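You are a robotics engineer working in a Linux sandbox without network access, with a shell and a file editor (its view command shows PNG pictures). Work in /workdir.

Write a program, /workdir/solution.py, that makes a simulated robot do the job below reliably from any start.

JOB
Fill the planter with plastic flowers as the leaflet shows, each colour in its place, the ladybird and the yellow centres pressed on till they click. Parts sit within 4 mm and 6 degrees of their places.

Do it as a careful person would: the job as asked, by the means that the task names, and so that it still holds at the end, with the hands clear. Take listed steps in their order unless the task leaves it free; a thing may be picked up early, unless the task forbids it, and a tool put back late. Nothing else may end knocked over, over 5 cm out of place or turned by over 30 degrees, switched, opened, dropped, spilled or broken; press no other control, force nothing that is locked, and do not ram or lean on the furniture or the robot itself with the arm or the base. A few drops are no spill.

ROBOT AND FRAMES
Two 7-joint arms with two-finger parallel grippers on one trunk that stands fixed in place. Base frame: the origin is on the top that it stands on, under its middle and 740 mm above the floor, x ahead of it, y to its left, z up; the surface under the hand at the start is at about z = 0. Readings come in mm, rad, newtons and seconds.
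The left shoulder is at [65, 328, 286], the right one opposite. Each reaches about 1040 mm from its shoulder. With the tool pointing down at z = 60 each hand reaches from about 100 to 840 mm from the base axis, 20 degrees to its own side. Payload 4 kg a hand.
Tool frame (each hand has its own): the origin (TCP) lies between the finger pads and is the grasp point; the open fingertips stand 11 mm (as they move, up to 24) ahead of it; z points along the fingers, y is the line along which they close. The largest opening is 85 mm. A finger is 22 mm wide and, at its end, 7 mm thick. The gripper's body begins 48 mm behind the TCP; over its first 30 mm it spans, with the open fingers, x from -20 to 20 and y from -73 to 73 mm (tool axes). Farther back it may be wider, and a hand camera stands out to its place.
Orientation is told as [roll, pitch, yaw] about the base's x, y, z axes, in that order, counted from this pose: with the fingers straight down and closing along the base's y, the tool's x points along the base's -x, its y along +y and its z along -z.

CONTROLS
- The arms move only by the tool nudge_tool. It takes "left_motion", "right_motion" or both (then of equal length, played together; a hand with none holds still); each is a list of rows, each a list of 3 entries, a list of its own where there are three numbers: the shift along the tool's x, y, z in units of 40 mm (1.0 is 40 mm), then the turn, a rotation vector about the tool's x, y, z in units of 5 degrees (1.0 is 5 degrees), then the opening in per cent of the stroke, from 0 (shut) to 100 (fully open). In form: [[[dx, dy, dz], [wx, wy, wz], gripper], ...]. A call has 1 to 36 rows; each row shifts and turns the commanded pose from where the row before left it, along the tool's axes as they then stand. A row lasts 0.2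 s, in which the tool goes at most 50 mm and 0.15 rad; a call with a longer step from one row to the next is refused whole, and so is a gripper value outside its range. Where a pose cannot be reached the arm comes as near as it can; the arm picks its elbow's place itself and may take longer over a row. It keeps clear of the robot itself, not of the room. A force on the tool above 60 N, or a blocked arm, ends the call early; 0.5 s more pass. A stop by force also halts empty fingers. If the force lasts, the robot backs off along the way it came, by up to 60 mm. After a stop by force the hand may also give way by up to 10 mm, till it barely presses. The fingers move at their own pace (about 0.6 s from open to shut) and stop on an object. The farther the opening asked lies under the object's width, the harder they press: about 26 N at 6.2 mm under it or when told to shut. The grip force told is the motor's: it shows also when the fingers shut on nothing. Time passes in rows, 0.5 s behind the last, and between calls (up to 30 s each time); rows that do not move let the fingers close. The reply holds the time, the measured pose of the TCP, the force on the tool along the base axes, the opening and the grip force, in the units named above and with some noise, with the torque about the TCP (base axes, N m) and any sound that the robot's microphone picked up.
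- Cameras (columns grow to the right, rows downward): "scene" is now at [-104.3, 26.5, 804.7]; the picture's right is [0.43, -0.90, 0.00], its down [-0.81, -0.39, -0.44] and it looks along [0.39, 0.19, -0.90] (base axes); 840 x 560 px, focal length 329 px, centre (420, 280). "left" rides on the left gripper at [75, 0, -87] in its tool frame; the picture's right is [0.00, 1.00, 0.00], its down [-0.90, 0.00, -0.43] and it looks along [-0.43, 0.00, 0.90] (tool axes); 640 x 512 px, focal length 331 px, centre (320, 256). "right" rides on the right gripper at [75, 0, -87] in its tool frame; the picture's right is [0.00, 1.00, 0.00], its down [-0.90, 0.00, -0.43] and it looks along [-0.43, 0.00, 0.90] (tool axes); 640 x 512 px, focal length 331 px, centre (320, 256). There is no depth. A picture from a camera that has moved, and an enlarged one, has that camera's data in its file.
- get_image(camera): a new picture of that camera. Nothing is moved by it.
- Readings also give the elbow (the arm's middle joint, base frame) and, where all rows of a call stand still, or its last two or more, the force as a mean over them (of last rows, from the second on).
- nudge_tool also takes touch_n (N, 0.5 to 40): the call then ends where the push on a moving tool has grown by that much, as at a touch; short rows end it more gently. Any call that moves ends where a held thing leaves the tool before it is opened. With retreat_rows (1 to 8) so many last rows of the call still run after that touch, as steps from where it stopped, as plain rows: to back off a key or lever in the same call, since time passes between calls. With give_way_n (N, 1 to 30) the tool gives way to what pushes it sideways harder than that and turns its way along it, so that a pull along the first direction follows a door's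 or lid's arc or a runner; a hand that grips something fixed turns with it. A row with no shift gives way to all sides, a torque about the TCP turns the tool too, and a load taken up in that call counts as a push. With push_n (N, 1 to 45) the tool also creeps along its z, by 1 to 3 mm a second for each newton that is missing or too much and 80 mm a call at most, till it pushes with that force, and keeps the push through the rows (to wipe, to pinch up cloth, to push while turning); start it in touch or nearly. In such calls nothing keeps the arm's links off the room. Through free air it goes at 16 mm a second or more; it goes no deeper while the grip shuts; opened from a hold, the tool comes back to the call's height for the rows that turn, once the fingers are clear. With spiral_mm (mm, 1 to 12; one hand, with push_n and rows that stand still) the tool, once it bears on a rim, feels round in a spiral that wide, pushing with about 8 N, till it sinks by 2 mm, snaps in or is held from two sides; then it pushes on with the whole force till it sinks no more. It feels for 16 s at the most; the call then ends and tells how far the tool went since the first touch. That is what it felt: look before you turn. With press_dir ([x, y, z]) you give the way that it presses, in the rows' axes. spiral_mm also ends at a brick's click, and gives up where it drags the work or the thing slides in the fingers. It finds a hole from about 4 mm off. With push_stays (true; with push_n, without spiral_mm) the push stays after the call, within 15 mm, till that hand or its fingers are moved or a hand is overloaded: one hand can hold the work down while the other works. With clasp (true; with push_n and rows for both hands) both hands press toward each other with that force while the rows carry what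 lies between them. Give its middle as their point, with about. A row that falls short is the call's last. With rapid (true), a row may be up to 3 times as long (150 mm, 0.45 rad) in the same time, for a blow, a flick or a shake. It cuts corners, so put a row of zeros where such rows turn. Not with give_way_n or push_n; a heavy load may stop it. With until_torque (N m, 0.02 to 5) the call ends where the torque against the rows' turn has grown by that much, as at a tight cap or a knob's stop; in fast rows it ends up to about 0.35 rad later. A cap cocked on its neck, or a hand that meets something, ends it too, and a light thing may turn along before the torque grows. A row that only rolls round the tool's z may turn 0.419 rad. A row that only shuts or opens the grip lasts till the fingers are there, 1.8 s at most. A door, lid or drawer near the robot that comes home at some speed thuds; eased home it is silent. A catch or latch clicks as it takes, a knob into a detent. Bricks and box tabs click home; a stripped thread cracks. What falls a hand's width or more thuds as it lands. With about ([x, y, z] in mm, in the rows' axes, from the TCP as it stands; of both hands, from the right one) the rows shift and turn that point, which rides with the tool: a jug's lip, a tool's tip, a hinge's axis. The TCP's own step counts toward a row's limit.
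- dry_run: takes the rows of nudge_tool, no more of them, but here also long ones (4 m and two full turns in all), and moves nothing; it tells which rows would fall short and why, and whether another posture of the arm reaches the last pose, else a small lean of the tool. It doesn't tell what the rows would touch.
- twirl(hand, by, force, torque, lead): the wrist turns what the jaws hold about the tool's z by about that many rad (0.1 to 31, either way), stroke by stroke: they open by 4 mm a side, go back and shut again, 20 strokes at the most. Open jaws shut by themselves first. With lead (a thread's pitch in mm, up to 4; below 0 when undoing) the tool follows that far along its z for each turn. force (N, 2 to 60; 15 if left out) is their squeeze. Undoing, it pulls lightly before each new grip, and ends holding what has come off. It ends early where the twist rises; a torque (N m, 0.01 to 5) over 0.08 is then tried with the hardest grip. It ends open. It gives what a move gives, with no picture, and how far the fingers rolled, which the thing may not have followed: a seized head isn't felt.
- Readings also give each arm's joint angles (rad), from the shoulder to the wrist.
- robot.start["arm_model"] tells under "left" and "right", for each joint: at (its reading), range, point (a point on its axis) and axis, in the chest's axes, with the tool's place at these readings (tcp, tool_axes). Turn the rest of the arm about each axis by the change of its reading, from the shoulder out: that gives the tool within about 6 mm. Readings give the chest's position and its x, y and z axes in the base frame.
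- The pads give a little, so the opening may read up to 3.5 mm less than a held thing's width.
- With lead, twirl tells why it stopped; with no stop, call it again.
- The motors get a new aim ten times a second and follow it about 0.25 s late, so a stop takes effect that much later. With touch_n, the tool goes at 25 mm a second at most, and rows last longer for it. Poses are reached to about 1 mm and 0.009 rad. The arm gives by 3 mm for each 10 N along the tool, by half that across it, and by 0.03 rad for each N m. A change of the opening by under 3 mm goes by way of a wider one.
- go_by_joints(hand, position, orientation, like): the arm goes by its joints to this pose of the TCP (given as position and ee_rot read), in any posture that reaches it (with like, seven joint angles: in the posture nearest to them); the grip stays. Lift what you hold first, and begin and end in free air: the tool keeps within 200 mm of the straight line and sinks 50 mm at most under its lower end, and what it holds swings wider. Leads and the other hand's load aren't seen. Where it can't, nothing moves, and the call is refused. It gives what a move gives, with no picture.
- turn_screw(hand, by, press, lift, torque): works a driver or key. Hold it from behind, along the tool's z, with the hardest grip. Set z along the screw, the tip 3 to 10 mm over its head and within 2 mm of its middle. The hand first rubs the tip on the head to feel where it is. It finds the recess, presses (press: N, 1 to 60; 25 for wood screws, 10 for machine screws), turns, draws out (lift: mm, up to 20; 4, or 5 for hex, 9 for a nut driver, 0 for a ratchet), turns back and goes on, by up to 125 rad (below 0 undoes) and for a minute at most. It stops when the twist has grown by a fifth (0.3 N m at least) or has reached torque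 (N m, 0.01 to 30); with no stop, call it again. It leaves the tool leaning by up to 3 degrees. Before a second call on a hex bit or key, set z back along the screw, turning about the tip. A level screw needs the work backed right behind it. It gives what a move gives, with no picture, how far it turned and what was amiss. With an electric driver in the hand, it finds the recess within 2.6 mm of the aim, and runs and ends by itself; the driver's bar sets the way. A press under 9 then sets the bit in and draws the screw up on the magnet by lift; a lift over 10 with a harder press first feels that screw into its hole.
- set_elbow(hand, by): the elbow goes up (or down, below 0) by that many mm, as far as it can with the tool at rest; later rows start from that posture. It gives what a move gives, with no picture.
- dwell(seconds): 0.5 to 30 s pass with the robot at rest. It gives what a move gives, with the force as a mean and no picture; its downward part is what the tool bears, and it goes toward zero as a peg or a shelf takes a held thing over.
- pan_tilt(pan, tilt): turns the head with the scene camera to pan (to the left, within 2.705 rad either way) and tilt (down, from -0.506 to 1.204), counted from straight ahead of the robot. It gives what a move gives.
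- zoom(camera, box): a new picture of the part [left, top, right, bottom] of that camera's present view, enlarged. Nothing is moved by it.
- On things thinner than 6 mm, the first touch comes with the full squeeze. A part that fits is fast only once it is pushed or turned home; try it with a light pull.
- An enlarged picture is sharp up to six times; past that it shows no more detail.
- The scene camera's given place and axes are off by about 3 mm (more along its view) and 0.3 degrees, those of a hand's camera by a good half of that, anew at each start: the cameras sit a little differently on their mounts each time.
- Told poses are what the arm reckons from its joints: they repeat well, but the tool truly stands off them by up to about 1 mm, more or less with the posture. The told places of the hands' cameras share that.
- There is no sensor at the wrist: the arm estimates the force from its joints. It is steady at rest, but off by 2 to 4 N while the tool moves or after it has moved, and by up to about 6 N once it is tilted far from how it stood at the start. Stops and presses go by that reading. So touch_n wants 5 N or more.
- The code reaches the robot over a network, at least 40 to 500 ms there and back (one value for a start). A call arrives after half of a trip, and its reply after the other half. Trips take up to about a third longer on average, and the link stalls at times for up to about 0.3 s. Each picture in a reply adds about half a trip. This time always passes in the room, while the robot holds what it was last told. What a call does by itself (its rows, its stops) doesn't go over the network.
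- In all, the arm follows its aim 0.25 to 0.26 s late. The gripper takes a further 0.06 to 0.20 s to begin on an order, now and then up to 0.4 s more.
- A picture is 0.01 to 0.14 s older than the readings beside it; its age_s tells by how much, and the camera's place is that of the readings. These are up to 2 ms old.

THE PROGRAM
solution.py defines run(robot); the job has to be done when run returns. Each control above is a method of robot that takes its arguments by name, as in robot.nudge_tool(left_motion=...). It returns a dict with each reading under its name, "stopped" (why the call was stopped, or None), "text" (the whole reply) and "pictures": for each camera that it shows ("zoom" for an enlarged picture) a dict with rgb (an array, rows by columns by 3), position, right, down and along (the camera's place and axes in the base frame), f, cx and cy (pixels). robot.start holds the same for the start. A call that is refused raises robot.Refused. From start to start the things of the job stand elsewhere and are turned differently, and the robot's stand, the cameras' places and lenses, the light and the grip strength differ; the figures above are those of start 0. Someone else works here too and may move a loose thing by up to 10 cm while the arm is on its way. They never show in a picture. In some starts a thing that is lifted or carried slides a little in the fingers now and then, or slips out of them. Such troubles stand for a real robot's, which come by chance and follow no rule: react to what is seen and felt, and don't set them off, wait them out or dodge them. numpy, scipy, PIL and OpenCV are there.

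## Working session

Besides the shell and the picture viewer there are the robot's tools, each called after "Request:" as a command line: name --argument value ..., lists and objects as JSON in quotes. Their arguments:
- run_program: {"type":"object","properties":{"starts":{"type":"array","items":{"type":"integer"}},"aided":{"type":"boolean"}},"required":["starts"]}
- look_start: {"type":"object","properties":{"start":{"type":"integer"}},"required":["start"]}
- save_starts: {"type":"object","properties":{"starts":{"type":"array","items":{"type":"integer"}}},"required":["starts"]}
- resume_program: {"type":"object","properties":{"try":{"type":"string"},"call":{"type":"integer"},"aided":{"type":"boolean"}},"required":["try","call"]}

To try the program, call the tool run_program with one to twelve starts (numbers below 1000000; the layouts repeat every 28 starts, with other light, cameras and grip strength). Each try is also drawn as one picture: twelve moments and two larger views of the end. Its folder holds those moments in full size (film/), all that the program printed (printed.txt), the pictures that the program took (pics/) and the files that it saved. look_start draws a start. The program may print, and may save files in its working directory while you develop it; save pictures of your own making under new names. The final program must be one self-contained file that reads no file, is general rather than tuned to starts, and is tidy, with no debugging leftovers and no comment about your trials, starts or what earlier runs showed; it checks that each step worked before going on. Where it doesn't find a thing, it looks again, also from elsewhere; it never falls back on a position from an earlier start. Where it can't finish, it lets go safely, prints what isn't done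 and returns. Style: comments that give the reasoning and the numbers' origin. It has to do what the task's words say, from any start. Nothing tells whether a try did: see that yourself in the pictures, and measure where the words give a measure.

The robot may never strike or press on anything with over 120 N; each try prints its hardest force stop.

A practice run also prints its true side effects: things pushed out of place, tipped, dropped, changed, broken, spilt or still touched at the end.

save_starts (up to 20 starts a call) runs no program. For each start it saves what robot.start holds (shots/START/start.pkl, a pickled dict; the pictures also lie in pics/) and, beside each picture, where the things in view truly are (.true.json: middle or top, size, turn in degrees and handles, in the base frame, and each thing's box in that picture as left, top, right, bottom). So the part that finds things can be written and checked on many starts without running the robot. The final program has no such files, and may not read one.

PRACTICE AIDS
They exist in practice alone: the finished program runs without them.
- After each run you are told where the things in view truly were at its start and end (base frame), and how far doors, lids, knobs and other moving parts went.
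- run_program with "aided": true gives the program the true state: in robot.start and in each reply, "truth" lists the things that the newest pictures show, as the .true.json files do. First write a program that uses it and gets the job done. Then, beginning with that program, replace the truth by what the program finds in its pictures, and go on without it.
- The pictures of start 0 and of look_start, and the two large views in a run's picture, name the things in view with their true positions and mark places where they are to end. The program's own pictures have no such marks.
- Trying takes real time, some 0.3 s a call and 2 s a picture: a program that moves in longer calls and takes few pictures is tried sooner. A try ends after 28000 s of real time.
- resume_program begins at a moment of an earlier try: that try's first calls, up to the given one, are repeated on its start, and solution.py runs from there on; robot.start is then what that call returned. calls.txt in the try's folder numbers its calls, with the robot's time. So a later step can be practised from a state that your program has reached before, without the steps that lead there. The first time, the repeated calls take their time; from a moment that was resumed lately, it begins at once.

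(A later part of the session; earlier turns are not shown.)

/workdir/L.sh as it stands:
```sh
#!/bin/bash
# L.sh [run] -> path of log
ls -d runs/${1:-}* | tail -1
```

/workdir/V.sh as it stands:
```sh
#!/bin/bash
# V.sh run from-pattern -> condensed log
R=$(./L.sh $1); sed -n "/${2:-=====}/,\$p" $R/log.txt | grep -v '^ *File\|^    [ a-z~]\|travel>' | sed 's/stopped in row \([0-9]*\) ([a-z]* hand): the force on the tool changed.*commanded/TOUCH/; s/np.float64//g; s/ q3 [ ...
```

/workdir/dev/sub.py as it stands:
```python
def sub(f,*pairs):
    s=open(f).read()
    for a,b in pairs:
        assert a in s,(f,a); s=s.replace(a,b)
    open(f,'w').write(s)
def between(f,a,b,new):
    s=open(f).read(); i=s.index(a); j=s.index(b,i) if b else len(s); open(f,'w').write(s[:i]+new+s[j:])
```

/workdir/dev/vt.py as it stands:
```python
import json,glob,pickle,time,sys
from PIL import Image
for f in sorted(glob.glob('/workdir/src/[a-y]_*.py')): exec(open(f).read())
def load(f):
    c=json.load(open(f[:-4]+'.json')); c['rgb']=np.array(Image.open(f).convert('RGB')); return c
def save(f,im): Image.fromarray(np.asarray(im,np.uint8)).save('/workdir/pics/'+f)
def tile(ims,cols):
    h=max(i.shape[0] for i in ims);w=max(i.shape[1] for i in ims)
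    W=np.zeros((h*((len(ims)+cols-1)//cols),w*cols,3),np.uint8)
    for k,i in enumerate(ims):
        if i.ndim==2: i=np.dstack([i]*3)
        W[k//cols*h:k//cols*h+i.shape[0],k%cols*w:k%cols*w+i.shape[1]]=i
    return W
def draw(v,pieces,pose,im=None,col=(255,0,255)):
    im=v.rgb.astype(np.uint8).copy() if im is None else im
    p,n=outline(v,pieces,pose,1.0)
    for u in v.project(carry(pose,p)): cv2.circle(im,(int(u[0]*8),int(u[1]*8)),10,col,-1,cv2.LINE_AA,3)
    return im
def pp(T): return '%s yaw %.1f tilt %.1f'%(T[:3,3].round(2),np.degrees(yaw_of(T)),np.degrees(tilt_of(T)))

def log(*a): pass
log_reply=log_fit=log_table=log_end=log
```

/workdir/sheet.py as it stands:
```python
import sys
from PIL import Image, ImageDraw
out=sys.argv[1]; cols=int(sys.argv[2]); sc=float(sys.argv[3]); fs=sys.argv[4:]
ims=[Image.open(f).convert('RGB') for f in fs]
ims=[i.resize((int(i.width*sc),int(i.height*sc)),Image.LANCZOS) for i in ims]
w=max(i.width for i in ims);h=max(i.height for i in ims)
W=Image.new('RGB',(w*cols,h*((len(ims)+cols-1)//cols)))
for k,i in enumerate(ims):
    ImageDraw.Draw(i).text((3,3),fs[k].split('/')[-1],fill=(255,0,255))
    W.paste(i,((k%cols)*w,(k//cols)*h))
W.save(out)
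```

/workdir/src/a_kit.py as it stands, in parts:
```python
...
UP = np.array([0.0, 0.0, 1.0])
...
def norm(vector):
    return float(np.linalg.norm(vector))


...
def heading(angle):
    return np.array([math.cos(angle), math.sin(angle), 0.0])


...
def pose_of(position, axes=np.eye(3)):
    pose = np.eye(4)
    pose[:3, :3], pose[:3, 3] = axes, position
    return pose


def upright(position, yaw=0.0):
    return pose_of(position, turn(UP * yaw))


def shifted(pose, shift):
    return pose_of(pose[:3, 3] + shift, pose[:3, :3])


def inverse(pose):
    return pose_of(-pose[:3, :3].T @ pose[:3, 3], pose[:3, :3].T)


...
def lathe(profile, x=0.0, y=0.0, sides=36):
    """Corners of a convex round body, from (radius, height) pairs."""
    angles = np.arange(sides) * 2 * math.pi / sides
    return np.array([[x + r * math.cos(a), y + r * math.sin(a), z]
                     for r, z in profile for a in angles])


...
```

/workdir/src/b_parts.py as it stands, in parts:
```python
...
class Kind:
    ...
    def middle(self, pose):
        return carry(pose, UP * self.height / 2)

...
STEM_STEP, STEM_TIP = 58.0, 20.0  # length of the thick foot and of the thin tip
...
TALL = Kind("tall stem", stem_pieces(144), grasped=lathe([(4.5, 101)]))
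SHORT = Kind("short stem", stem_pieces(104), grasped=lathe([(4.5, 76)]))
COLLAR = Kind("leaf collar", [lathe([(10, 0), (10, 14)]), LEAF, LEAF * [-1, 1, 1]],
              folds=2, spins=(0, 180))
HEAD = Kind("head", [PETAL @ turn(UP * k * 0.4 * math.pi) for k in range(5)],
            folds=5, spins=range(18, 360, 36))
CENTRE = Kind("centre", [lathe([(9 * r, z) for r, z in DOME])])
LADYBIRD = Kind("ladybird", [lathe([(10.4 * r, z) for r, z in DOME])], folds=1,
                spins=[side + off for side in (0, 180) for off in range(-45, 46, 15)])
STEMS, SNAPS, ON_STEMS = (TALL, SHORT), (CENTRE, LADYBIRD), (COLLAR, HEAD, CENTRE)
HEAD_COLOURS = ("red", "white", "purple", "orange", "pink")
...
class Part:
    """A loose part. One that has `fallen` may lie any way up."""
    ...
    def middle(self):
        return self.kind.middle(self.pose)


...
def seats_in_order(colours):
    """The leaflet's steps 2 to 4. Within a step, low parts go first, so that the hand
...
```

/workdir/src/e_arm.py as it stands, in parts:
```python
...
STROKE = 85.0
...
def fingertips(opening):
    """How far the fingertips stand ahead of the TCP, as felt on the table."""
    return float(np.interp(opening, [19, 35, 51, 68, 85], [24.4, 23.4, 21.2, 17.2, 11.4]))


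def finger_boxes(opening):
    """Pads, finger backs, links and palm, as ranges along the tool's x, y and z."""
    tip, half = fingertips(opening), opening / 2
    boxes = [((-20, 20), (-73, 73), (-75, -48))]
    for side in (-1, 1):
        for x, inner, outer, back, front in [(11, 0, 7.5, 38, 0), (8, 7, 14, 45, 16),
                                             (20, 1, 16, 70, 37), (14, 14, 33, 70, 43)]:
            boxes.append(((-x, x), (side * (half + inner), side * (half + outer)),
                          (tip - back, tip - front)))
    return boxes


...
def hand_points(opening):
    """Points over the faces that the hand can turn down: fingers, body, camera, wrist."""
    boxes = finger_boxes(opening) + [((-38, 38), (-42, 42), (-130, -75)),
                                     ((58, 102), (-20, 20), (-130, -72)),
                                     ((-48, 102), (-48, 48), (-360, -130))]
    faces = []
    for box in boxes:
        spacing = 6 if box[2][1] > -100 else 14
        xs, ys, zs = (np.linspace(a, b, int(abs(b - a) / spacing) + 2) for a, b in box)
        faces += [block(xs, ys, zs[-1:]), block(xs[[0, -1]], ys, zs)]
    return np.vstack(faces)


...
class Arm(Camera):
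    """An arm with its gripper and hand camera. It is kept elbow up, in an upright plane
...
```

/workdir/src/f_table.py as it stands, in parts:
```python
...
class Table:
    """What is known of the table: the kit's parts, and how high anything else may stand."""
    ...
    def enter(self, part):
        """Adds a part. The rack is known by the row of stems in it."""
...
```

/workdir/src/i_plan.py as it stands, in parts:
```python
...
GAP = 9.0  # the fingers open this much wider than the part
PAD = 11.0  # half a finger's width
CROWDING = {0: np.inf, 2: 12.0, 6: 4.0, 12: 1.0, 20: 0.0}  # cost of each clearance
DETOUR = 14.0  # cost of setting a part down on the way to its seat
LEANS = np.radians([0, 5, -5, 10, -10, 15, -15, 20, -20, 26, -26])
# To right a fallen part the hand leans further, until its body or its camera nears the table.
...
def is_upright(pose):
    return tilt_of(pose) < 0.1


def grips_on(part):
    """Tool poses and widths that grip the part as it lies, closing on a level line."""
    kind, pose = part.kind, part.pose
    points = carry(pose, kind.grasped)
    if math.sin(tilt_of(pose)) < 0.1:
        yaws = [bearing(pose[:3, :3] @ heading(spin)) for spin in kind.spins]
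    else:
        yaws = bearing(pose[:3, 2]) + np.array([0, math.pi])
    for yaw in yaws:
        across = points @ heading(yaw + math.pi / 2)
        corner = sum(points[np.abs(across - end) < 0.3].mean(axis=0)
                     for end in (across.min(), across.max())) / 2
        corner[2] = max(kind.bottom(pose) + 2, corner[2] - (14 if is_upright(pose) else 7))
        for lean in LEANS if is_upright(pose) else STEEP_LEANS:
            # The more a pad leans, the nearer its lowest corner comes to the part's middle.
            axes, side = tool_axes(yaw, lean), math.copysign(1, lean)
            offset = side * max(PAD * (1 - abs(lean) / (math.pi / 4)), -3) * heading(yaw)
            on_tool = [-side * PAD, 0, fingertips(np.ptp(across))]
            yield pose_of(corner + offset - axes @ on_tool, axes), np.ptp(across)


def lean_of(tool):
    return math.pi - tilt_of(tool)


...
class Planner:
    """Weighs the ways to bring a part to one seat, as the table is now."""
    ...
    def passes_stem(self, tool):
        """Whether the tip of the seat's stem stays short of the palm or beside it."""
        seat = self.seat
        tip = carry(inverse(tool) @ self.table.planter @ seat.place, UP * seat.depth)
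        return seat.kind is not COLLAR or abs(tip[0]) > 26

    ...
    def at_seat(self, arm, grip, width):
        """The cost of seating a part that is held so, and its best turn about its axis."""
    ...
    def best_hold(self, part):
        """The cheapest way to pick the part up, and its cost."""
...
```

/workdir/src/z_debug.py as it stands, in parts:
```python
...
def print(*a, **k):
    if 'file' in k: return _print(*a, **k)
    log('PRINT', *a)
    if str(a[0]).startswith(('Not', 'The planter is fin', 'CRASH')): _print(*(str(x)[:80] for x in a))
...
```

View /workdir/pics/a.png

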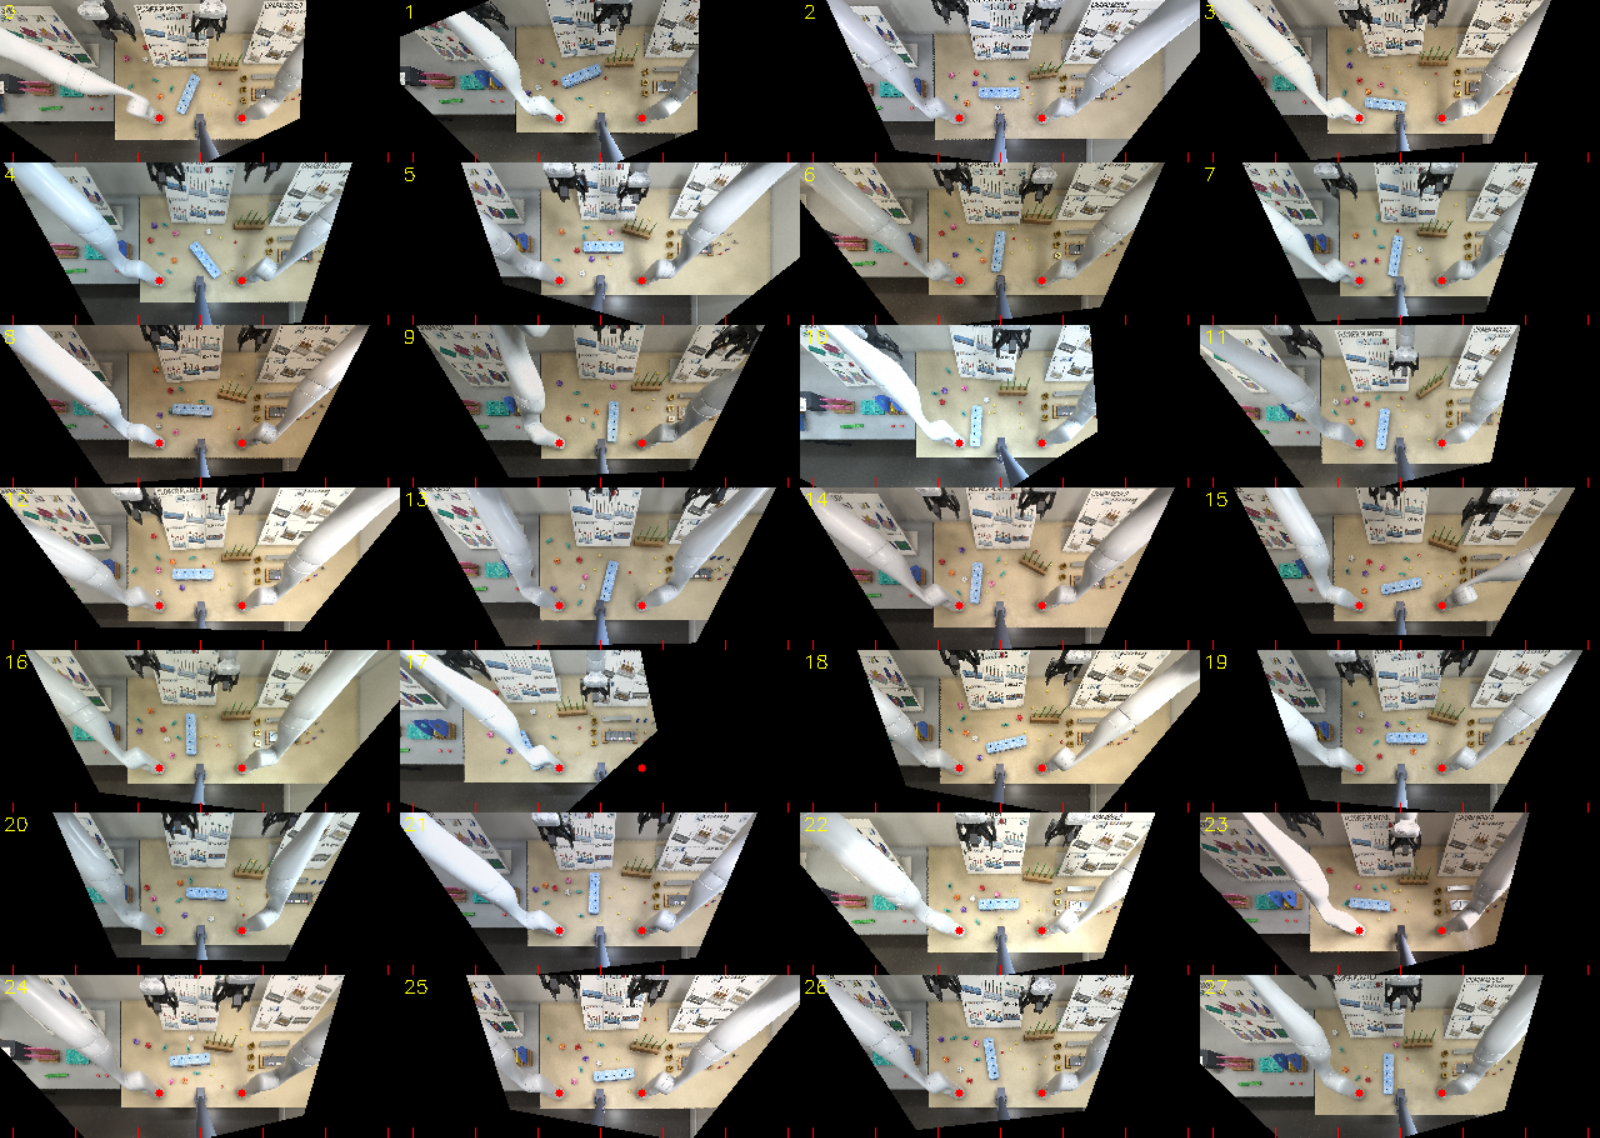

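```bash
cd /workdir && grep '^#.* planter ' runs/017_start1/log.txt | head -12;  grep '^#.* planter ' runs/017_start4/log.txt | head -6; ./V.sh 017_start2 | grep -v '^  \. ' | head -40; ./V.sh 017_start1 | grep -B7 'no longer' | grep -v '^  \. '
```

```text
#35 planter  [376.49 152.19   0.  ] yaw -68.6 tilt 0.0 share 0.91
#36 planter  [376.49 152.19   0.  ] yaw -68.6 tilt 0.0 share 0.91
#37 planter  [377.07 151.21   0.  ] yaw -68.7 tilt 0.0 share 0.92
#38 planter  [377.08 151.2    0.  ] yaw -68.7 tilt 0.0 share 0.92
#39 planter  [378.22 154.07   0.  ] yaw -67.9 tilt 0.0 share 0.54
#40 planter  [379.88 154.67   0.  ] yaw -68.6 tilt 0.0 share 0.87
#41 planter  [380.34 155.58   0.  ] yaw -68.6 tilt 0.0 share 1.00
#42 planter  [375.47 154.65   0.  ] yaw -68.6 tilt 0.0 share 0.84
#43 planter  [375.47 154.65   0.  ] yaw -68.6 tilt 0.0 share 0.84
#44 planter  [377.26 152.15   0.  ] yaw -68.5 tilt 0.0 share 0.80
#45 planter  [377.47 152.15   0.  ] yaw -68.5 tilt 0.0 share 0.63
#46 planter  [377.45 150.2    0.  ] yaw -68.5 tilt 0.0 share 0.53
#24 planter  [213.52 -40.66   0.  ] yaw -142.6 tilt 0.0 share 0.82
#25 planter  [213.5  -40.68   0.  ] yaw -142.6 tilt 0.0 share 0.82
#26 planter  [214.57 -39.87   0.  ] yaw -142.5 tilt 0.0 share 0.85
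#27 planter  [216.54 -42.41   0.  ] yaw -144.0 tilt 0.0 share 0.34
#28 planter  [213.21 -38.22   0.  ] yaw -142.6 tilt 0.0 share 0.90
#29 planter  [213.19 -38.24   0.  ] yaw -142.6 tilt 0.0 share 0.90
===== red ladybird 1 cpu 20 real 138
#37 sight ladybird [ 303.3  -215.02    0.11] yaw 86.0 tilt 0.0 share 0.97
choose left [2. 0.] cost 0.2
#38 sight ladybird [ 303.39 -215.1     0.35] yaw 86.0 tilt 0.0 share 0.94
grip [ 0.44  0.   25.95] 20.8
#39 hold ladybird [ 303.49 -215.07    0.45] yaw 85.9 tilt 0.0 share 0.93
#40 hold ladybird [227.26 101.33 185.32] yaw -78.0 tilt 1.3 share 0.63
   in hand [1.24 0.77 3.32] yaw 102.0 tilt 1.2 slid 18.0 share 0.63 16.0
#41 planter  [249.94  10.29   0.  ] yaw -90.1 tilt 0.0 share 1.00
#42 peg  [228.84 100.49  40.  ] yaw 0.0 tilt 0.0 share 1.00
#43 hold ladybird [230.29  99.7   49.7 ] yaw -163.9 tilt 1.2 share 0.38
   in hand [-0.04 -0.09 -0.37] yaw 118.0 tilt 0.0 slid 5.8 share 0.38 15.5
PRINT The red ladybird: it has slid too far in the fingers.
===== red ladybird 2 cpu 23 real 178
SET DOWN [372.    20.01   0.02] yaw -121.9 tilt 0.0 [15.  0.]
   fallen [((1.67), 1, 4), ((1.65), 177, 0), ((1.64), 17, 2), ((1.5), 180, 0), ((1.46), 142, 0)]
#44 examine ladybird [370.24  23.82   3.87] yaw 0.0 tilt 0.5 share 1.00
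#45 examine ladybird [370.24  23.82   3.87] yaw 0.0 tilt 0.5 share 1.00
#46 sight ladybird [370.38  24.26   3.85] yaw 0.0 tilt 0.5 share 0.00
   fallen [((1.12), 8, 0), ((1.11), 179, 0), ((1.09), 155, -1), ((1.09), 0, 0), ((1.05), 180, 0)]
#47 scan lost ladybird [369.15  23.07   1.66] yaw -0.3 tilt 8.4 share 0.00
#48 scan red ladybird [369.66  23.46   0.21] yaw 3.0 tilt 0.0 share 0.00
PRINT The red ladybird: it is no longer where it was seen.
===== red ladybird 3 cpu 28 real 204
   fallen [((1.91), 0, 0), ((1.9), 180, 0), ((1.74), 2, 1), ((1.73), 178, 0), ((1.69), 135, -2)]
#49 scan lost ladybird [372.13  24.76  -0.  ] yaw -0.3 tilt 0.0 share 1.00
   fallen [((1.76), 15, 2), ((1.74), 1, 3), ((1.72), 177, -1), ((1.6), 142, 0), ((1.55), 180, 0)]
#50 examine ladybird [368.64  25.08   4.23] yaw -0.4 tilt 14.6 share 1.00
#51 examine ladybird [368.64  25.08   4.23] yaw -0.4 tilt 14.6 share 1.00
choose right [123.  15.] cost 35.9
grip [-2.78  0.   26.13] 19.5
#52 hold ladybird [369.27  25.48   4.28] yaw -37.5 tilt 13.3 share 1.00
===== red ladybird 4 cpu 34 real 243
SET DOWN [372.    20.     0.01] yaw -104.7 tilt 0.0 [12.  0.]
   fallen [((1.74), 5, 3), ((1.74), 1, 3), ((1.72), 179, -1), ((1.58), 141, 0), ((1.53), 180, 0)]
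#53 examine ladybird [370.51  18.32   3.62] yaw -0.0 tilt 1.0 share 1.00
#54 examine ladybird [370.51  18.32   3.62] yaw -0.0 tilt 1.0 share 1.00
#55 sight ladybird [370.6   18.37   3.61] yaw 19.0 tilt 1.0 share 0.00
PRINT The red ladybird: it is no longer where it was seen.
===== red ladybird 5 cpu 38 real 279
```

```bash
cd /workdir && grep -B9 'no longer' runs/017_start1/log.txt | grep '^#'; R=runs/017_start; python3 sheet.py pics/a.png 4 0.55 ${R}2/dbg_039.jpg ${R}2/dbg_040.jpg ${R}2/dbg_044.jpg ${R}2/dbg_046.jpg ${R}1/dbg_039.jpg ${R}1/dbg_046.jpg ${R}4/dbg_027.jpg ${R}4/dbg_024.jpg; ./V.sh 017_start2 '^#39' | head -8
```

```text
#150 sight leaf collar [451.76 388.82  -0.09] yaw 60.1 tilt 0.1 share 1.00
#151 sight leaf collar [451.76 388.82  -0.09] yaw -27.1 tilt 0.1 share 0.00
#176 sight head [297.93 499.59  -0.21] yaw 31.4 tilt 0.0 share 0.62
#177 scan lost head [298.12 499.69  -0.  ] yaw 31.7 tilt 0.0 share 0.60
#178 scan lost head [294.25 289.92  22.12] yaw 70.9 tilt 90.0 share 0.00
#179 scan lost head [329.57 261.51  24.26] yaw 177.1 tilt 90.0 share 0.00
#180 scan white head [297.94 499.61  -0.19] yaw 31.3 tilt 0.0 share 0.62
#181 scan orange head [105.64 452.88  -0.07] yaw 32.7 tilt 0.0 share 0.86
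#39 hold ladybird [ 303.49 -215.07    0.45] yaw 85.9 tilt 0.0 share 0.93
  . l 170.2 work_through>attempt>move [303.5, -215.0, 57.2] [0.002, 0.002, 2.023] F [0.6, 1.6, -1.9] w 20.8 23.7  
#40 hold ladybird [227.26 101.33 185.32] yaw -78.0 tilt 1.3 share 0.63
   in hand [1.24 0.77 3.32] yaw 102.0 tilt 1.2 slid 18.0 share 0.63 16.0
#41 planter  [249.94  10.29   0.  ] yaw -90.1 tilt 0.0 share 1.00
  . l 185.0 attempt>put>move [229.5, 101.0, 114.7] [0.005, 0.023, 1.885] F [0.2, -0.1, -0.6] w 15.5 17.4  
#42 peg  [228.84 100.49  40.  ] yaw 0.0 tilt 0.0 share 1.00
  . l 186.9 put>settle>move [229.6, 100.3, 75.6] [0.005, 0.023, 1.887] F [-1.2, 1.3, -2.7] w 15.5 17.0  
```

View /workdir/pics/a.png

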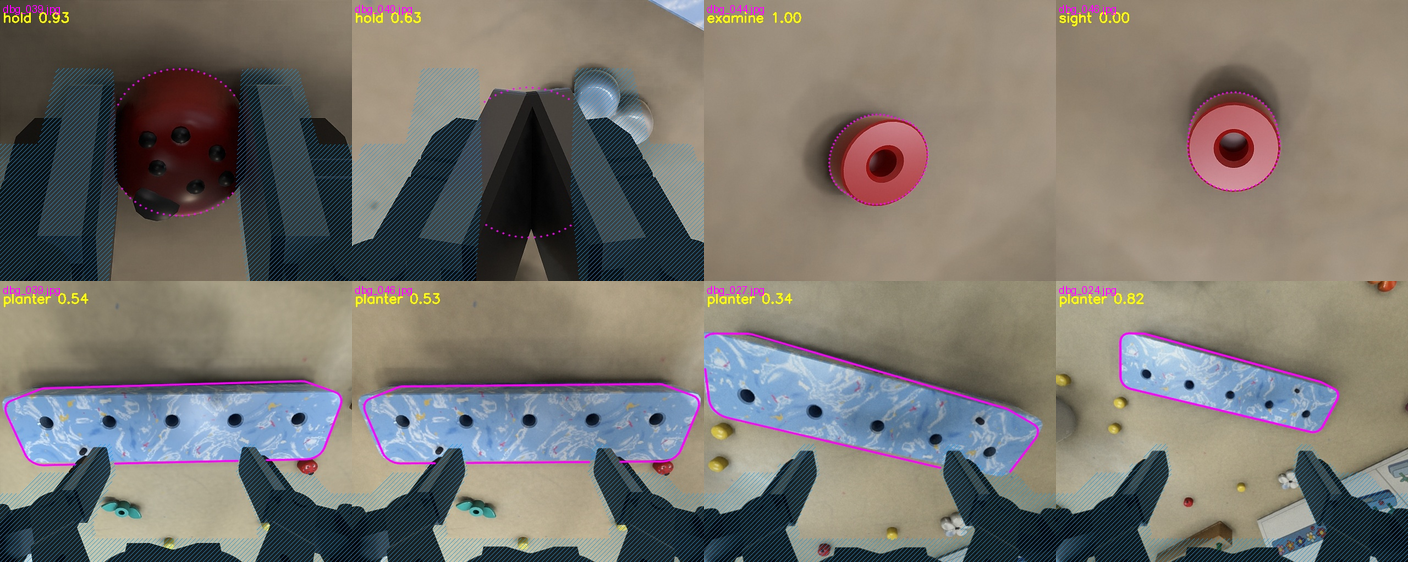

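```bash
cd /workdir && grep -A26 '^#39' runs/017_start2/log.txt | cut -c1-210; grep -n "heard\|thud" runs/017_start2/log.txt | head -3; R=runs/017_start; ls ${R}2/pics | grep png | sort -n | sed -n '66,84p' | tr '\n' ' '; grep -A8 '^#151' runs/017_start1/log.txt | grep -v '^  \. ' | cut -c1-150
```

```text
#39 hold ladybird [ 303.49 -215.07    0.45] yaw 85.9 tilt 0.0 share 0.93
  . l 170.2 work_through>attempt>move [303.5, -215.0, 57.2] [0.002, 0.002, 2.023] F [0.6, 1.6, -1.9] w 20.8 23.7 q3 -0.028  
  . l 172.5 put>travel>move [304.1, -214.8, 208.0] [0.004, 0.002, 2.023] F [1.3, -0.5, -2.5] w 20.8 0.7 q3 -0.04  
  . l 175.6 work_through>attempt>put>travel>swing [281.0, -49.8, 207.9] [0.001, 0.002, 2.845] F [0.1, 0.8, -0.4] w 16.0 17.7 q3 0.005  
  . l 178.8 work_through>attempt>put>travel>swing [227.4, 101.5, 207.9] [-0.003, 0.002, -2.618] F [1.3, 1.1, -1.0] w 16.0 16.8 q3 0.024  
  . l 179.8 put>travel>move [227.4, 101.5, 207.7] [-0.003, 0.002, -2.618] F [1.3, 1.5, -1.8] w 16.0 17.2 q3 0.024  
#40 hold ladybird [227.26 101.33 185.32] yaw -78.0 tilt 1.3 share 0.63
   in hand [1.24 0.77 3.32] yaw 102.0 tilt 1.2 slid 18.0 share 0.63 16.0
#41 planter  [249.94  10.29   0.  ] yaw -90.1 tilt 0.0 share 1.00
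  . l 185.0 attempt>put>move [229.5, 101.0, 114.7] [0.005, 0.023, 1.885] F [0.2, -0.1, -0.6] w 15.5 17.4 q3 -0.25  
#42 peg  [228.84 100.49  40.  ] yaw 0.0 tilt 0.0 share 1.00
  . l 186.9 put>settle>move [229.6, 100.3, 75.6] [0.005, 0.023, 1.887] F [-1.2, 1.3, -2.7] w 15.5 17.0 q3 -0.199  
#43 hold ladybird [230.29  99.7   49.7 ] yaw -163.9 tilt 1.2 share 0.38
   in hand [-0.04 -0.09 -0.37] yaw 118.0 tilt 0.0 slid 5.8 share 0.38 15.5
PRINT The red ladybird: it has slid too far in the fingers.
===== red ladybird 2 cpu 23 real 178
SET DOWN [372.    20.01   0.02] yaw -121.9 tilt 0.0 [15.  0.]
  . l 189.2 unload>travel>move [231.7, 100.6, 90.7] [0.005, 0.024, 1.887] F [0.4, 2.5, -2.9] w 15.5 17.1 q3 -0.223  
  . l 190.8 work_through>attempt>unload>travel>swing [231.5, 100.8, 90.8] [0.0, 0.002, 1.878] F [1.5, 3.3, -1.8] w 15.5 17.3 q3 0.009  
  . l 193.7 work_through>attempt>unload>travel>swing [371.7, 20.6, 90.3] [0.0, 0.0, 2.618] F [0.4, 1.3, -1.7] w 15.1 17.2 q3 0.003  
  . l 194.8 unload>travel>move [371.2, 20.6, 45.8] [0.0, 0.0, 2.618] F [1.2, 0.3, -1.4] w 15.1 16.6 q3 0.002  
  . l 197.4 work_through>attempt>unload [371.8, 20.6, 25.6] [0.0, 0.0, 2.618] F [0.6, 1.4, -1.8] w 15.1 17.7 q3 0.002  
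  . l 198.6 unload>release>set_opening>rest [371.8, 20.6, 25.6] [0.0, 0.0, 2.618] F [0.5, 1.6, -2.1] w 24.4 0.0 q3 0.002  
  . l 200.6 attempt>unload>move [371.6, 20.8, 86.1] [0.0, 0.002, 2.618] F [-1.1, 1.8, -3.1] w 24.4 0.0 q3 0.0  
  . l 202.1 hover>travel>move [371.6, 20.8, 107.3] [0.0, 0.002, 2.618] F [-0.1, 2.1, -2.3] w 24.4 0.0 q3 -0.002  
  . l 204.4 approach>examine>hover>travel>swing [396.5, 108.3, 106.9] [0.0, 0.004, 2.365] F [-0.9, 1.0, -1.7] w 24.4 0.0 q3 0.003  
  . l 205.4 hover>travel>move [396.5, 108.4, 106.9] [0.0, 0.002, 2.365] F [-0.3, 1.3, -2.0] w 24.4 0.0 q3 0.005  
167_zoom.png 171_zoom.png 176_right.png 184_zoom.png 198_zoom.png 203_zoom.png 207_zoom.png 208_right.png 215_scene.png 217_scene.png 218_zoom.png 219_zoom.png 221_scene.png 223_scene.png 224_zoom.png 229_left.png 238_right.png 240_zoom.png 241_zoom.png #151 sight leaf collar [451.76 388.82  -0.09] yaw -27.1 tilt 0.1 share 0.00
PRINT The teal leaf collar of flower 3: it is no longer where it was seen.
===== teal leaf collar of flower 3 3 cpu 74 real 616
```

```bash
cd /workdir && R=runs/017_start; ls ${R}2/pics | grep png | sort -n | sed -n '44,58p' | tr '\n' ' '; python3 sheet.py pics/a.png 3 0.7 ${R}2/dbg_041.jpg ${R}2/dbg_043.jpg ${R}1/dbg_150.jpg ${R}1/dbg_151.jpg ${R}1/dbg_176.jpg ${R}1/dbg_181.jpg; grep -A40 '^#151' runs/017_start1/log.txt | grep -v '^  \. ' | cut -c1-150 | head -12
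```

```text
079_right.png 080_zoom.png 084_right.png 085_zoom.png 088_right.png 089_zoom.png 103_zoom.png 104_left.png 108_zoom.png 113_zoom.png 120_zoom.png 121_left.png 123_zoom.png 125_zoom.png 139_zoom.png #151 sight leaf collar [451.76 388.82  -0.09] yaw -27.1 tilt 0.1 share 0.00
PRINT The teal leaf collar of flower 3: it is no longer where it was seen.
===== teal leaf collar of flower 3 3 cpu 74 real 616
#152 sight leaf collar [185.97 390.32   0.43] yaw -26.5 tilt 0.0 share 0.99
   fallen [(np.float64(1.4), 90, 0), (np.float64(1.02), 90, 0), (np.float64(0.94), 36, -6), (np.float64(0.78), 0, 0), (np.float64(0.76), 180, 0)]
#153 scan lost leaf collar [374.18 375.06  19.19] yaw 90.4 tilt 90.0 share 0.51
#154 scan teal leaf collar [393.41 376.67  -0.07] yaw 59.9 tilt 0.0 share 1.00
choose right [-102.  -10.] cost 22.7
#155 sight leaf collar [189.31 386.49   1.09] yaw -26.6 tilt 0.0 share 1.00
grip [ 2.23  0.   28.04] 19.9
#156 hold leaf collar [188.69 385.43   1.71] yaw -26.6 tilt 0.2 share 0.99
===== teal leaf collar of flower 3 4 cpu 79 real 655
```

View /workdir/pics/a.png

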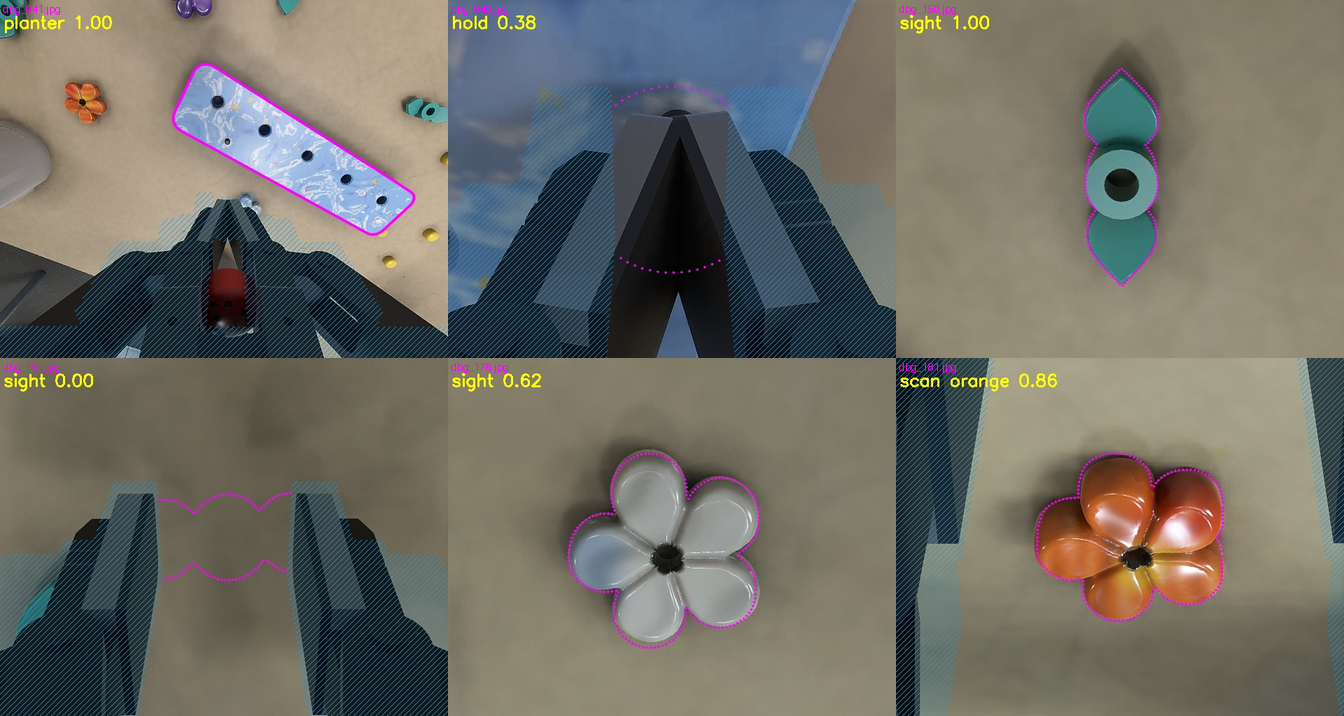

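```bash
cd /workdir
cat > dev/t7.py <<'EOF'
exec(open('/workdir/dev/vt.py').read())
class R: pass
K={'flower head':HEAD,'leaf collar':COLLAR,'flower centre':CENTRE,'tall stem':TALL,'short stem':SHORT,'ladybird':LADYBIRD}
def world(s):
    r=R(); r.start=pickle.load(open(f'/workdir/shots/{s}/start.pkl','rb'))
    arms=[Arm(r,'left'),Arm(r,'right')]; t=Table(arms); t.ceiling[:]=0
    for a in arms: a.calibrated=True
    seen={}
    for cam in ('scene','left','right'):
        T=json.load(open(f'/workdir/shots/{s}/pics/000_{cam}.true.json'))
        for x in T.get('things',T): seen[x['name'],tuple(x['centre'])]=x
    for x in seen.values():
        pose=upright([*x['centre'][:2],0],np.radians(x['yaw']))
        if x['name']=='marbled planter': t.planter=pose
        elif x['name'] in K:
            k=K[x['name']]; t.enter(Part(k,'x',shifted(pose,UP*6*(k in STEMS))))
    t.edge=np.array([[[-100,-1000]],[[720,-1000]],[[720,1000]],[[-100,1000]]],np.float32)
    t.seats=seats_in_order(HEAD_COLOURS)
    return arms,t
if __name__=='__main__':
  for s in range(28):
    arms,t=world(s); out=[]
    for p in t.parts:
        seat=[q for q in t.seats if q.kind is p.kind][0]
        d=min(norm((a.shoulder-p.middle())[:2]) for a in arms); m=norm(p.middle()[:2])
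        if d<170 or m<170:
            h,c=Planner(arms,t,seat,p).best_hold(p); out.append('%s %s d%.0f %s'%(p.kind.name[-6:],p.middle()[:2].round(),d,'NONE' if h is None else '%.0f'%c))
    t.parts=[]; cs=[]
    for seat in t.seats:
        p=Part(seat.kind,'x',t.planter@seat.place); pl=Planner(arms,t,seat,p)
        gs=list(grips_on(p)); gs=gs if seat.kind.folds else gs[:len(LEANS)]
        if seat.kind is HEAD: gs=gs[:2*len(LEANS)]
        best=np.inf
        for tool,w in gs:
            if best>12*lean_of(tool): best=min([best]+[pl.at_seat(a,inverse(tool)@p.pose,w)[0] for a in arms])
        cs.append(best); seat.filled=True
    print(s,'; '.join(out),'| seats',' '.join('%.0f'%c for c in cs),flush=True)
EOF
time python3 dev/t7.py
```

```text
0 centre [ 94. -72.] d260 0 | seats 0 0 0 0 0 0 7 7 7 1 1 2 1 0 0 0 0 0 0
1 collar [188. 388.] d141 9 | seats 0 0 0 0 0 0 7 7 7 2 1 2 1 0 0 0 0 0 0
2 head [141.  21.] d319 0; head [175. 265.] d132 1; collar [227. 357.] d170 9 | seats 0 0 0 0 0 0 7 7 7 1 1 1 1 0 0 0 0 0 0
3  | seats 0 0 0 0 0 0 7 inf 7 1 1 1 1 0 0 0 0 0 0
4 collar [134. 248.] d111 NONE; centre [ 148. -255.] d116 2; centre [  44. -248.] d83 6 | seats 0 0 0 0 0 0 7 7 7 2 1 2 1 0 0 0 0 0 0
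5 collar [219. 352.] d161 9 | seats 0 0 0 0 0 0 7 7 7 2 1 2 1 0 0 0 0 0 0
6 head [174. 422.] d147 4 | seats 0 0 0 0 0 0 7 7 7 2 1 1 1 0 0 0 0 0 0
7 head [222. 288.] d167 0; head [197. 384.] d147 2 | seats 0 0 0 0 0 0 7 7 7 2 1 1 1 0 0 0 0 0 0
8 head [194. 337.] d134 1; head [144. 200.] d155 0 | seats 0 0 0 0 0 0 7 7 7 1 1 2 1 0 0 0 0 0 0
9 centre [ 141. -236.] d124 1 | seats 0 0 0 0 0 0 7 7 7 2 1 2 1 0 0 0 0 0 0
10  | seats 0 0 0 1 0 0 inf 7 7 3 1 2 1 3 3 0 0 0 0
11  | seats 0 0 0 0 0 0 7 7 7 2 1 2 1 0 0 0 0 0 0
12 head [171. 338.] d111 2 | seats 0 0 0 0 0 0 7 7 7 1 1 1 1 0 0 0 0 0 0
13 head [189. 370.] d135 0; collar [ 80. 164.] d167 9 | seats 0 0 0 0 0 0 7 7 7 2 1 1 1 0 0 0 0 0 0
14 collar [165. 329.] d105 27 | seats 0 0 0 0 0 0 7 7 7 1 1 1 1 0 0 0 0 0 0
15 head [176. 290.] d123 1 | seats 0 0 0 0 0 0 7 7 7 2 1 1 1 0 0 0 0 0 0
16 head [159. 224.] d145 0 | seats 0 0 0 0 0 0 7 7 7 1 1 1 1 0 0 0 0 0 0
17 centre [174. 342.] d115 8 | seats 0 0 2 0 0 2 7 inf inf 1 1 3 2 0 0 0 0 2 2
18  | seats 0 0 0 0 0 0 7 7 7 2 1 2 1 0 0 0 0 0 0
19  | seats 0 0 0 0 0 0 7 7 7 1 1 1 1 0 0 0 0 0 0
20 collar [224. 342.] d165 9; head [146. -86.] d259 0 | seats 0 0 0 0 0 0 7 7 7 2 1 1 1 0 0 0 0 0 0
21 centre [141.   1.] d339 0 | seats 0 0 0 0 0 0 7 7 7 2 1 2 1 0 0 0 0 0 0
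22 collar [136. 184.] d165 9; centre [164.  -6.] d340 0 | seats 0 0 0 0 0 0 7 7 7 2 1 1 1 0 0 0 0 0 0
23  | seats 1 1 0 0 0 0 7 7 7 2 1 1 1 0 0 0 0 0 0
24 head [144. 231.] d130 1 | seats 0 0 0 0 0 0 7 7 7 1 1 2 1 0 0 0 0 0 0
25 head [156. 209.] d154 2; centre [  76. -230.] d101 4 | seats 0 0 0 0 0 0 7 inf 7 1 1 2 1 0 0 0 0 0 0
26 head [153. 249.] d124 1 | seats 0 0 0 0 0 0 7 7 7 2 1 1 1 0 0 0 0 0 0
27 head [167. 257.] d129 1; collar [183. 336.] d123 9; centre [113.  16.] d318 1; centre [152. -63.] d283 0 | seats 0 0 0 0 0 0 7 7 7 2 1 2 1 0 0 0 0 0 0
real	1m4.158s
user	1m3.016s
sys	0m1.568s
```

```bash
cd /workdir && cat > /tmp/e.py <<'EOF'
import sys; sys.path.insert(0,'dev')
from sub import *
sub('src/i_plan.py',
("LEANS = np.radians([0, 5, -5, 10, -10, 15, -15, 20, -20, 26, -26])", "LEANS = np.radians([0, 5, -5, 10, -10, 15, -15, 20, -20, 26, -26, 34, -34])"),
("""            offset = side * max(PAD * (1 - abs(lean) / (math.pi / 4)), -3) * heading(yaw)
            on_tool = [-side * PAD, 0, fingertips(np.ptp(across))]
            yield pose_of(corner + offset - axes @ on_tool, axes), np.ptp(across)
""", """            offset = max(PAD * (1 - abs(lean) / (math.pi / 4)), -3)
            if kind is COLLAR and is_upright(pose) and abs(lean) > 0.2:
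                # Held further up the pads' edge, it lets its stem pass the palm at less lean.
                passing = PALM + PAD + 1 - (TALL.height - STEM_STEP - 2) * abs(math.sin(lean))
                offset = max(offset, passing / math.cos(lean))
            on_tool = [-side * PAD, 0, fingertips(np.ptp(across))]
            yield (pose_of(corner + side * offset * heading(yaw) - axes @ on_tool, axes),
                   np.ptp(across))
"""),
("abs(tip[0]) > 26", "abs(tip[0]) > PALM - 1"),
("PAD = 11.0  # half a finger's width\n", "PAD = 11.0  # half a finger's width\nPALM = 26.0  # half the palm's width, plus a stem tip's radius and as much to spare\n"))
sub('src/e_arm.py',
("boxes = [((-20, 20), (-73, 73), (-75, -48))]", "knuckles = 64 + 9 * opening / STROKE\n    boxes = [((-20, 20), (-knuckles, knuckles), (-75, -48))]"),
("""    boxes = finger_boxes(opening) + [((-38, 38), (-42, 42), (-130, -75)),
                                     ((58, 102), (-20, 20), (-130, -72)),
                                     ((-48, 102), (-48, 48), (-360, -130))]
    faces = []
""", """    boxes = finger_boxes(opening) + [((-38, 38), (-42, 42), (-130, -75)),
                                     ((58, 102), (-20, 20), (-130, -72)),
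                                     ((0, 102), (-48, 48), (-220, -130))]
    faces = [lathe([(48, z) for z in range(-360, -129, 23)], sides=20)]
"""))
EOF
python3 /tmp/e.py && python3 dev/t7.py | sed 's/centre[^;|]* [0-9][; ]//g; s/head[^;|]* [0-9][; ]//g'
```

```text
0 | seats 0 0 0 0 0 0 5 5 5 1 1 2 1 0 0 0 0 0 0
1 collar [188. 388.] d141 6 | seats 0 0 0 0 0 0 5 5 5 2 1 2 1 0 0 0 0 0 0
2   collar [227. 357.] d170 6 | seats 0 0 0 0 0 0 5 5 5 1 1 1 1 0 0 0 0 0 0
3  | seats 0 0 0 0 0 0 5 5 5 1 1 1 1 0 0 0 0 0 0
4 collar [134. 248.] d111 NONE;  | seats 0 0 0 0 0 0 5 5 5 2 1 2 1 0 0 0 0 0 0
5 collar [219. 352.] d161 6 | seats 0 0 0 0 0 0 5 5 5 2 1 2 1 0 0 0 0 0 0
6 | seats 0 0 0 0 0 0 5 5 5 2 1 1 1 0 0 0 0 0 0
7  | seats 0 0 0 0 0 0 5 5 5 2 1 1 1 0 0 0 0 0 0
8  | seats 0 0 0 0 0 0 5 5 5 1 1 2 1 0 0 0 0 0 0
9 | seats 0 0 0 0 0 0 5 5 5 2 1 2 1 0 0 0 0 0 0
10  | seats 0 0 0 1 0 0 20 5 5 2 1 2 1 3 1 0 0 0 0
11  | seats 0 0 0 0 0 0 5 5 5 2 1 2 1 0 0 0 0 0 0
12 | seats 0 0 0 0 0 0 5 5 5 1 1 1 1 0 0 0 0 0 0
13  collar [ 80. 164.] d167 6 | seats 0 0 0 0 0 0 5 5 5 2 1 1 1 0 0 0 0 0 0
14 collar [165. 329.] d105 11 | seats 0 0 0 0 0 0 5 5 5 1 1 1 1 0 0 0 0 0 0
15 | seats 0 0 0 0 0 0 5 5 5 2 1 1 1 0 0 0 0 0 0
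16 | seats 0 0 0 0 0 0 5 5 5 1 1 1 1 0 0 0 0 0 0
17 | seats 0 0 2 0 0 2 5 5 6 1 1 3 2 0 0 0 0 2 2
18  | seats 0 0 0 0 0 0 5 5 5 2 1 2 1 0 0 0 0 0 0
19  | seats 0 0 0 0 0 0 5 5 5 1 1 1 1 0 0 0 0 0 0
20 collar [224. 342.] d165 6; | seats 0 0 0 0 0 0 5 5 5 2 1 1 1 0 0 0 0 0 0
21 | seats 0 0 0 0 0 0 5 5 5 2 1 2 1 0 0 0 0 0 0
22 collar [136. 184.] d165 6; | seats 0 0 0 0 0 0 5 5 5 2 1 1 1 0 0 0 0 0 0
23  | seats 1 1 0 0 0 0 5 5 5 2 1 1 1 0 0 0 0 0 0
24 | seats 0 0 0 0 0 0 5 5 5 1 1 2 1 0 0 0 0 0 0
25  | seats 0 0 0 0 0 0 5 5 5 1 1 2 1 0 0 0 0 0 0
26 | seats 0 0 0 0 0 0 5 5 5 2 1 1 1 0 0 0 0 0 0
27  collar [183. 336.] d123 7;  | seats 0 0 0 0 0 0 5 5 5 2 1 2 1 0 0 0 0 0 0
```

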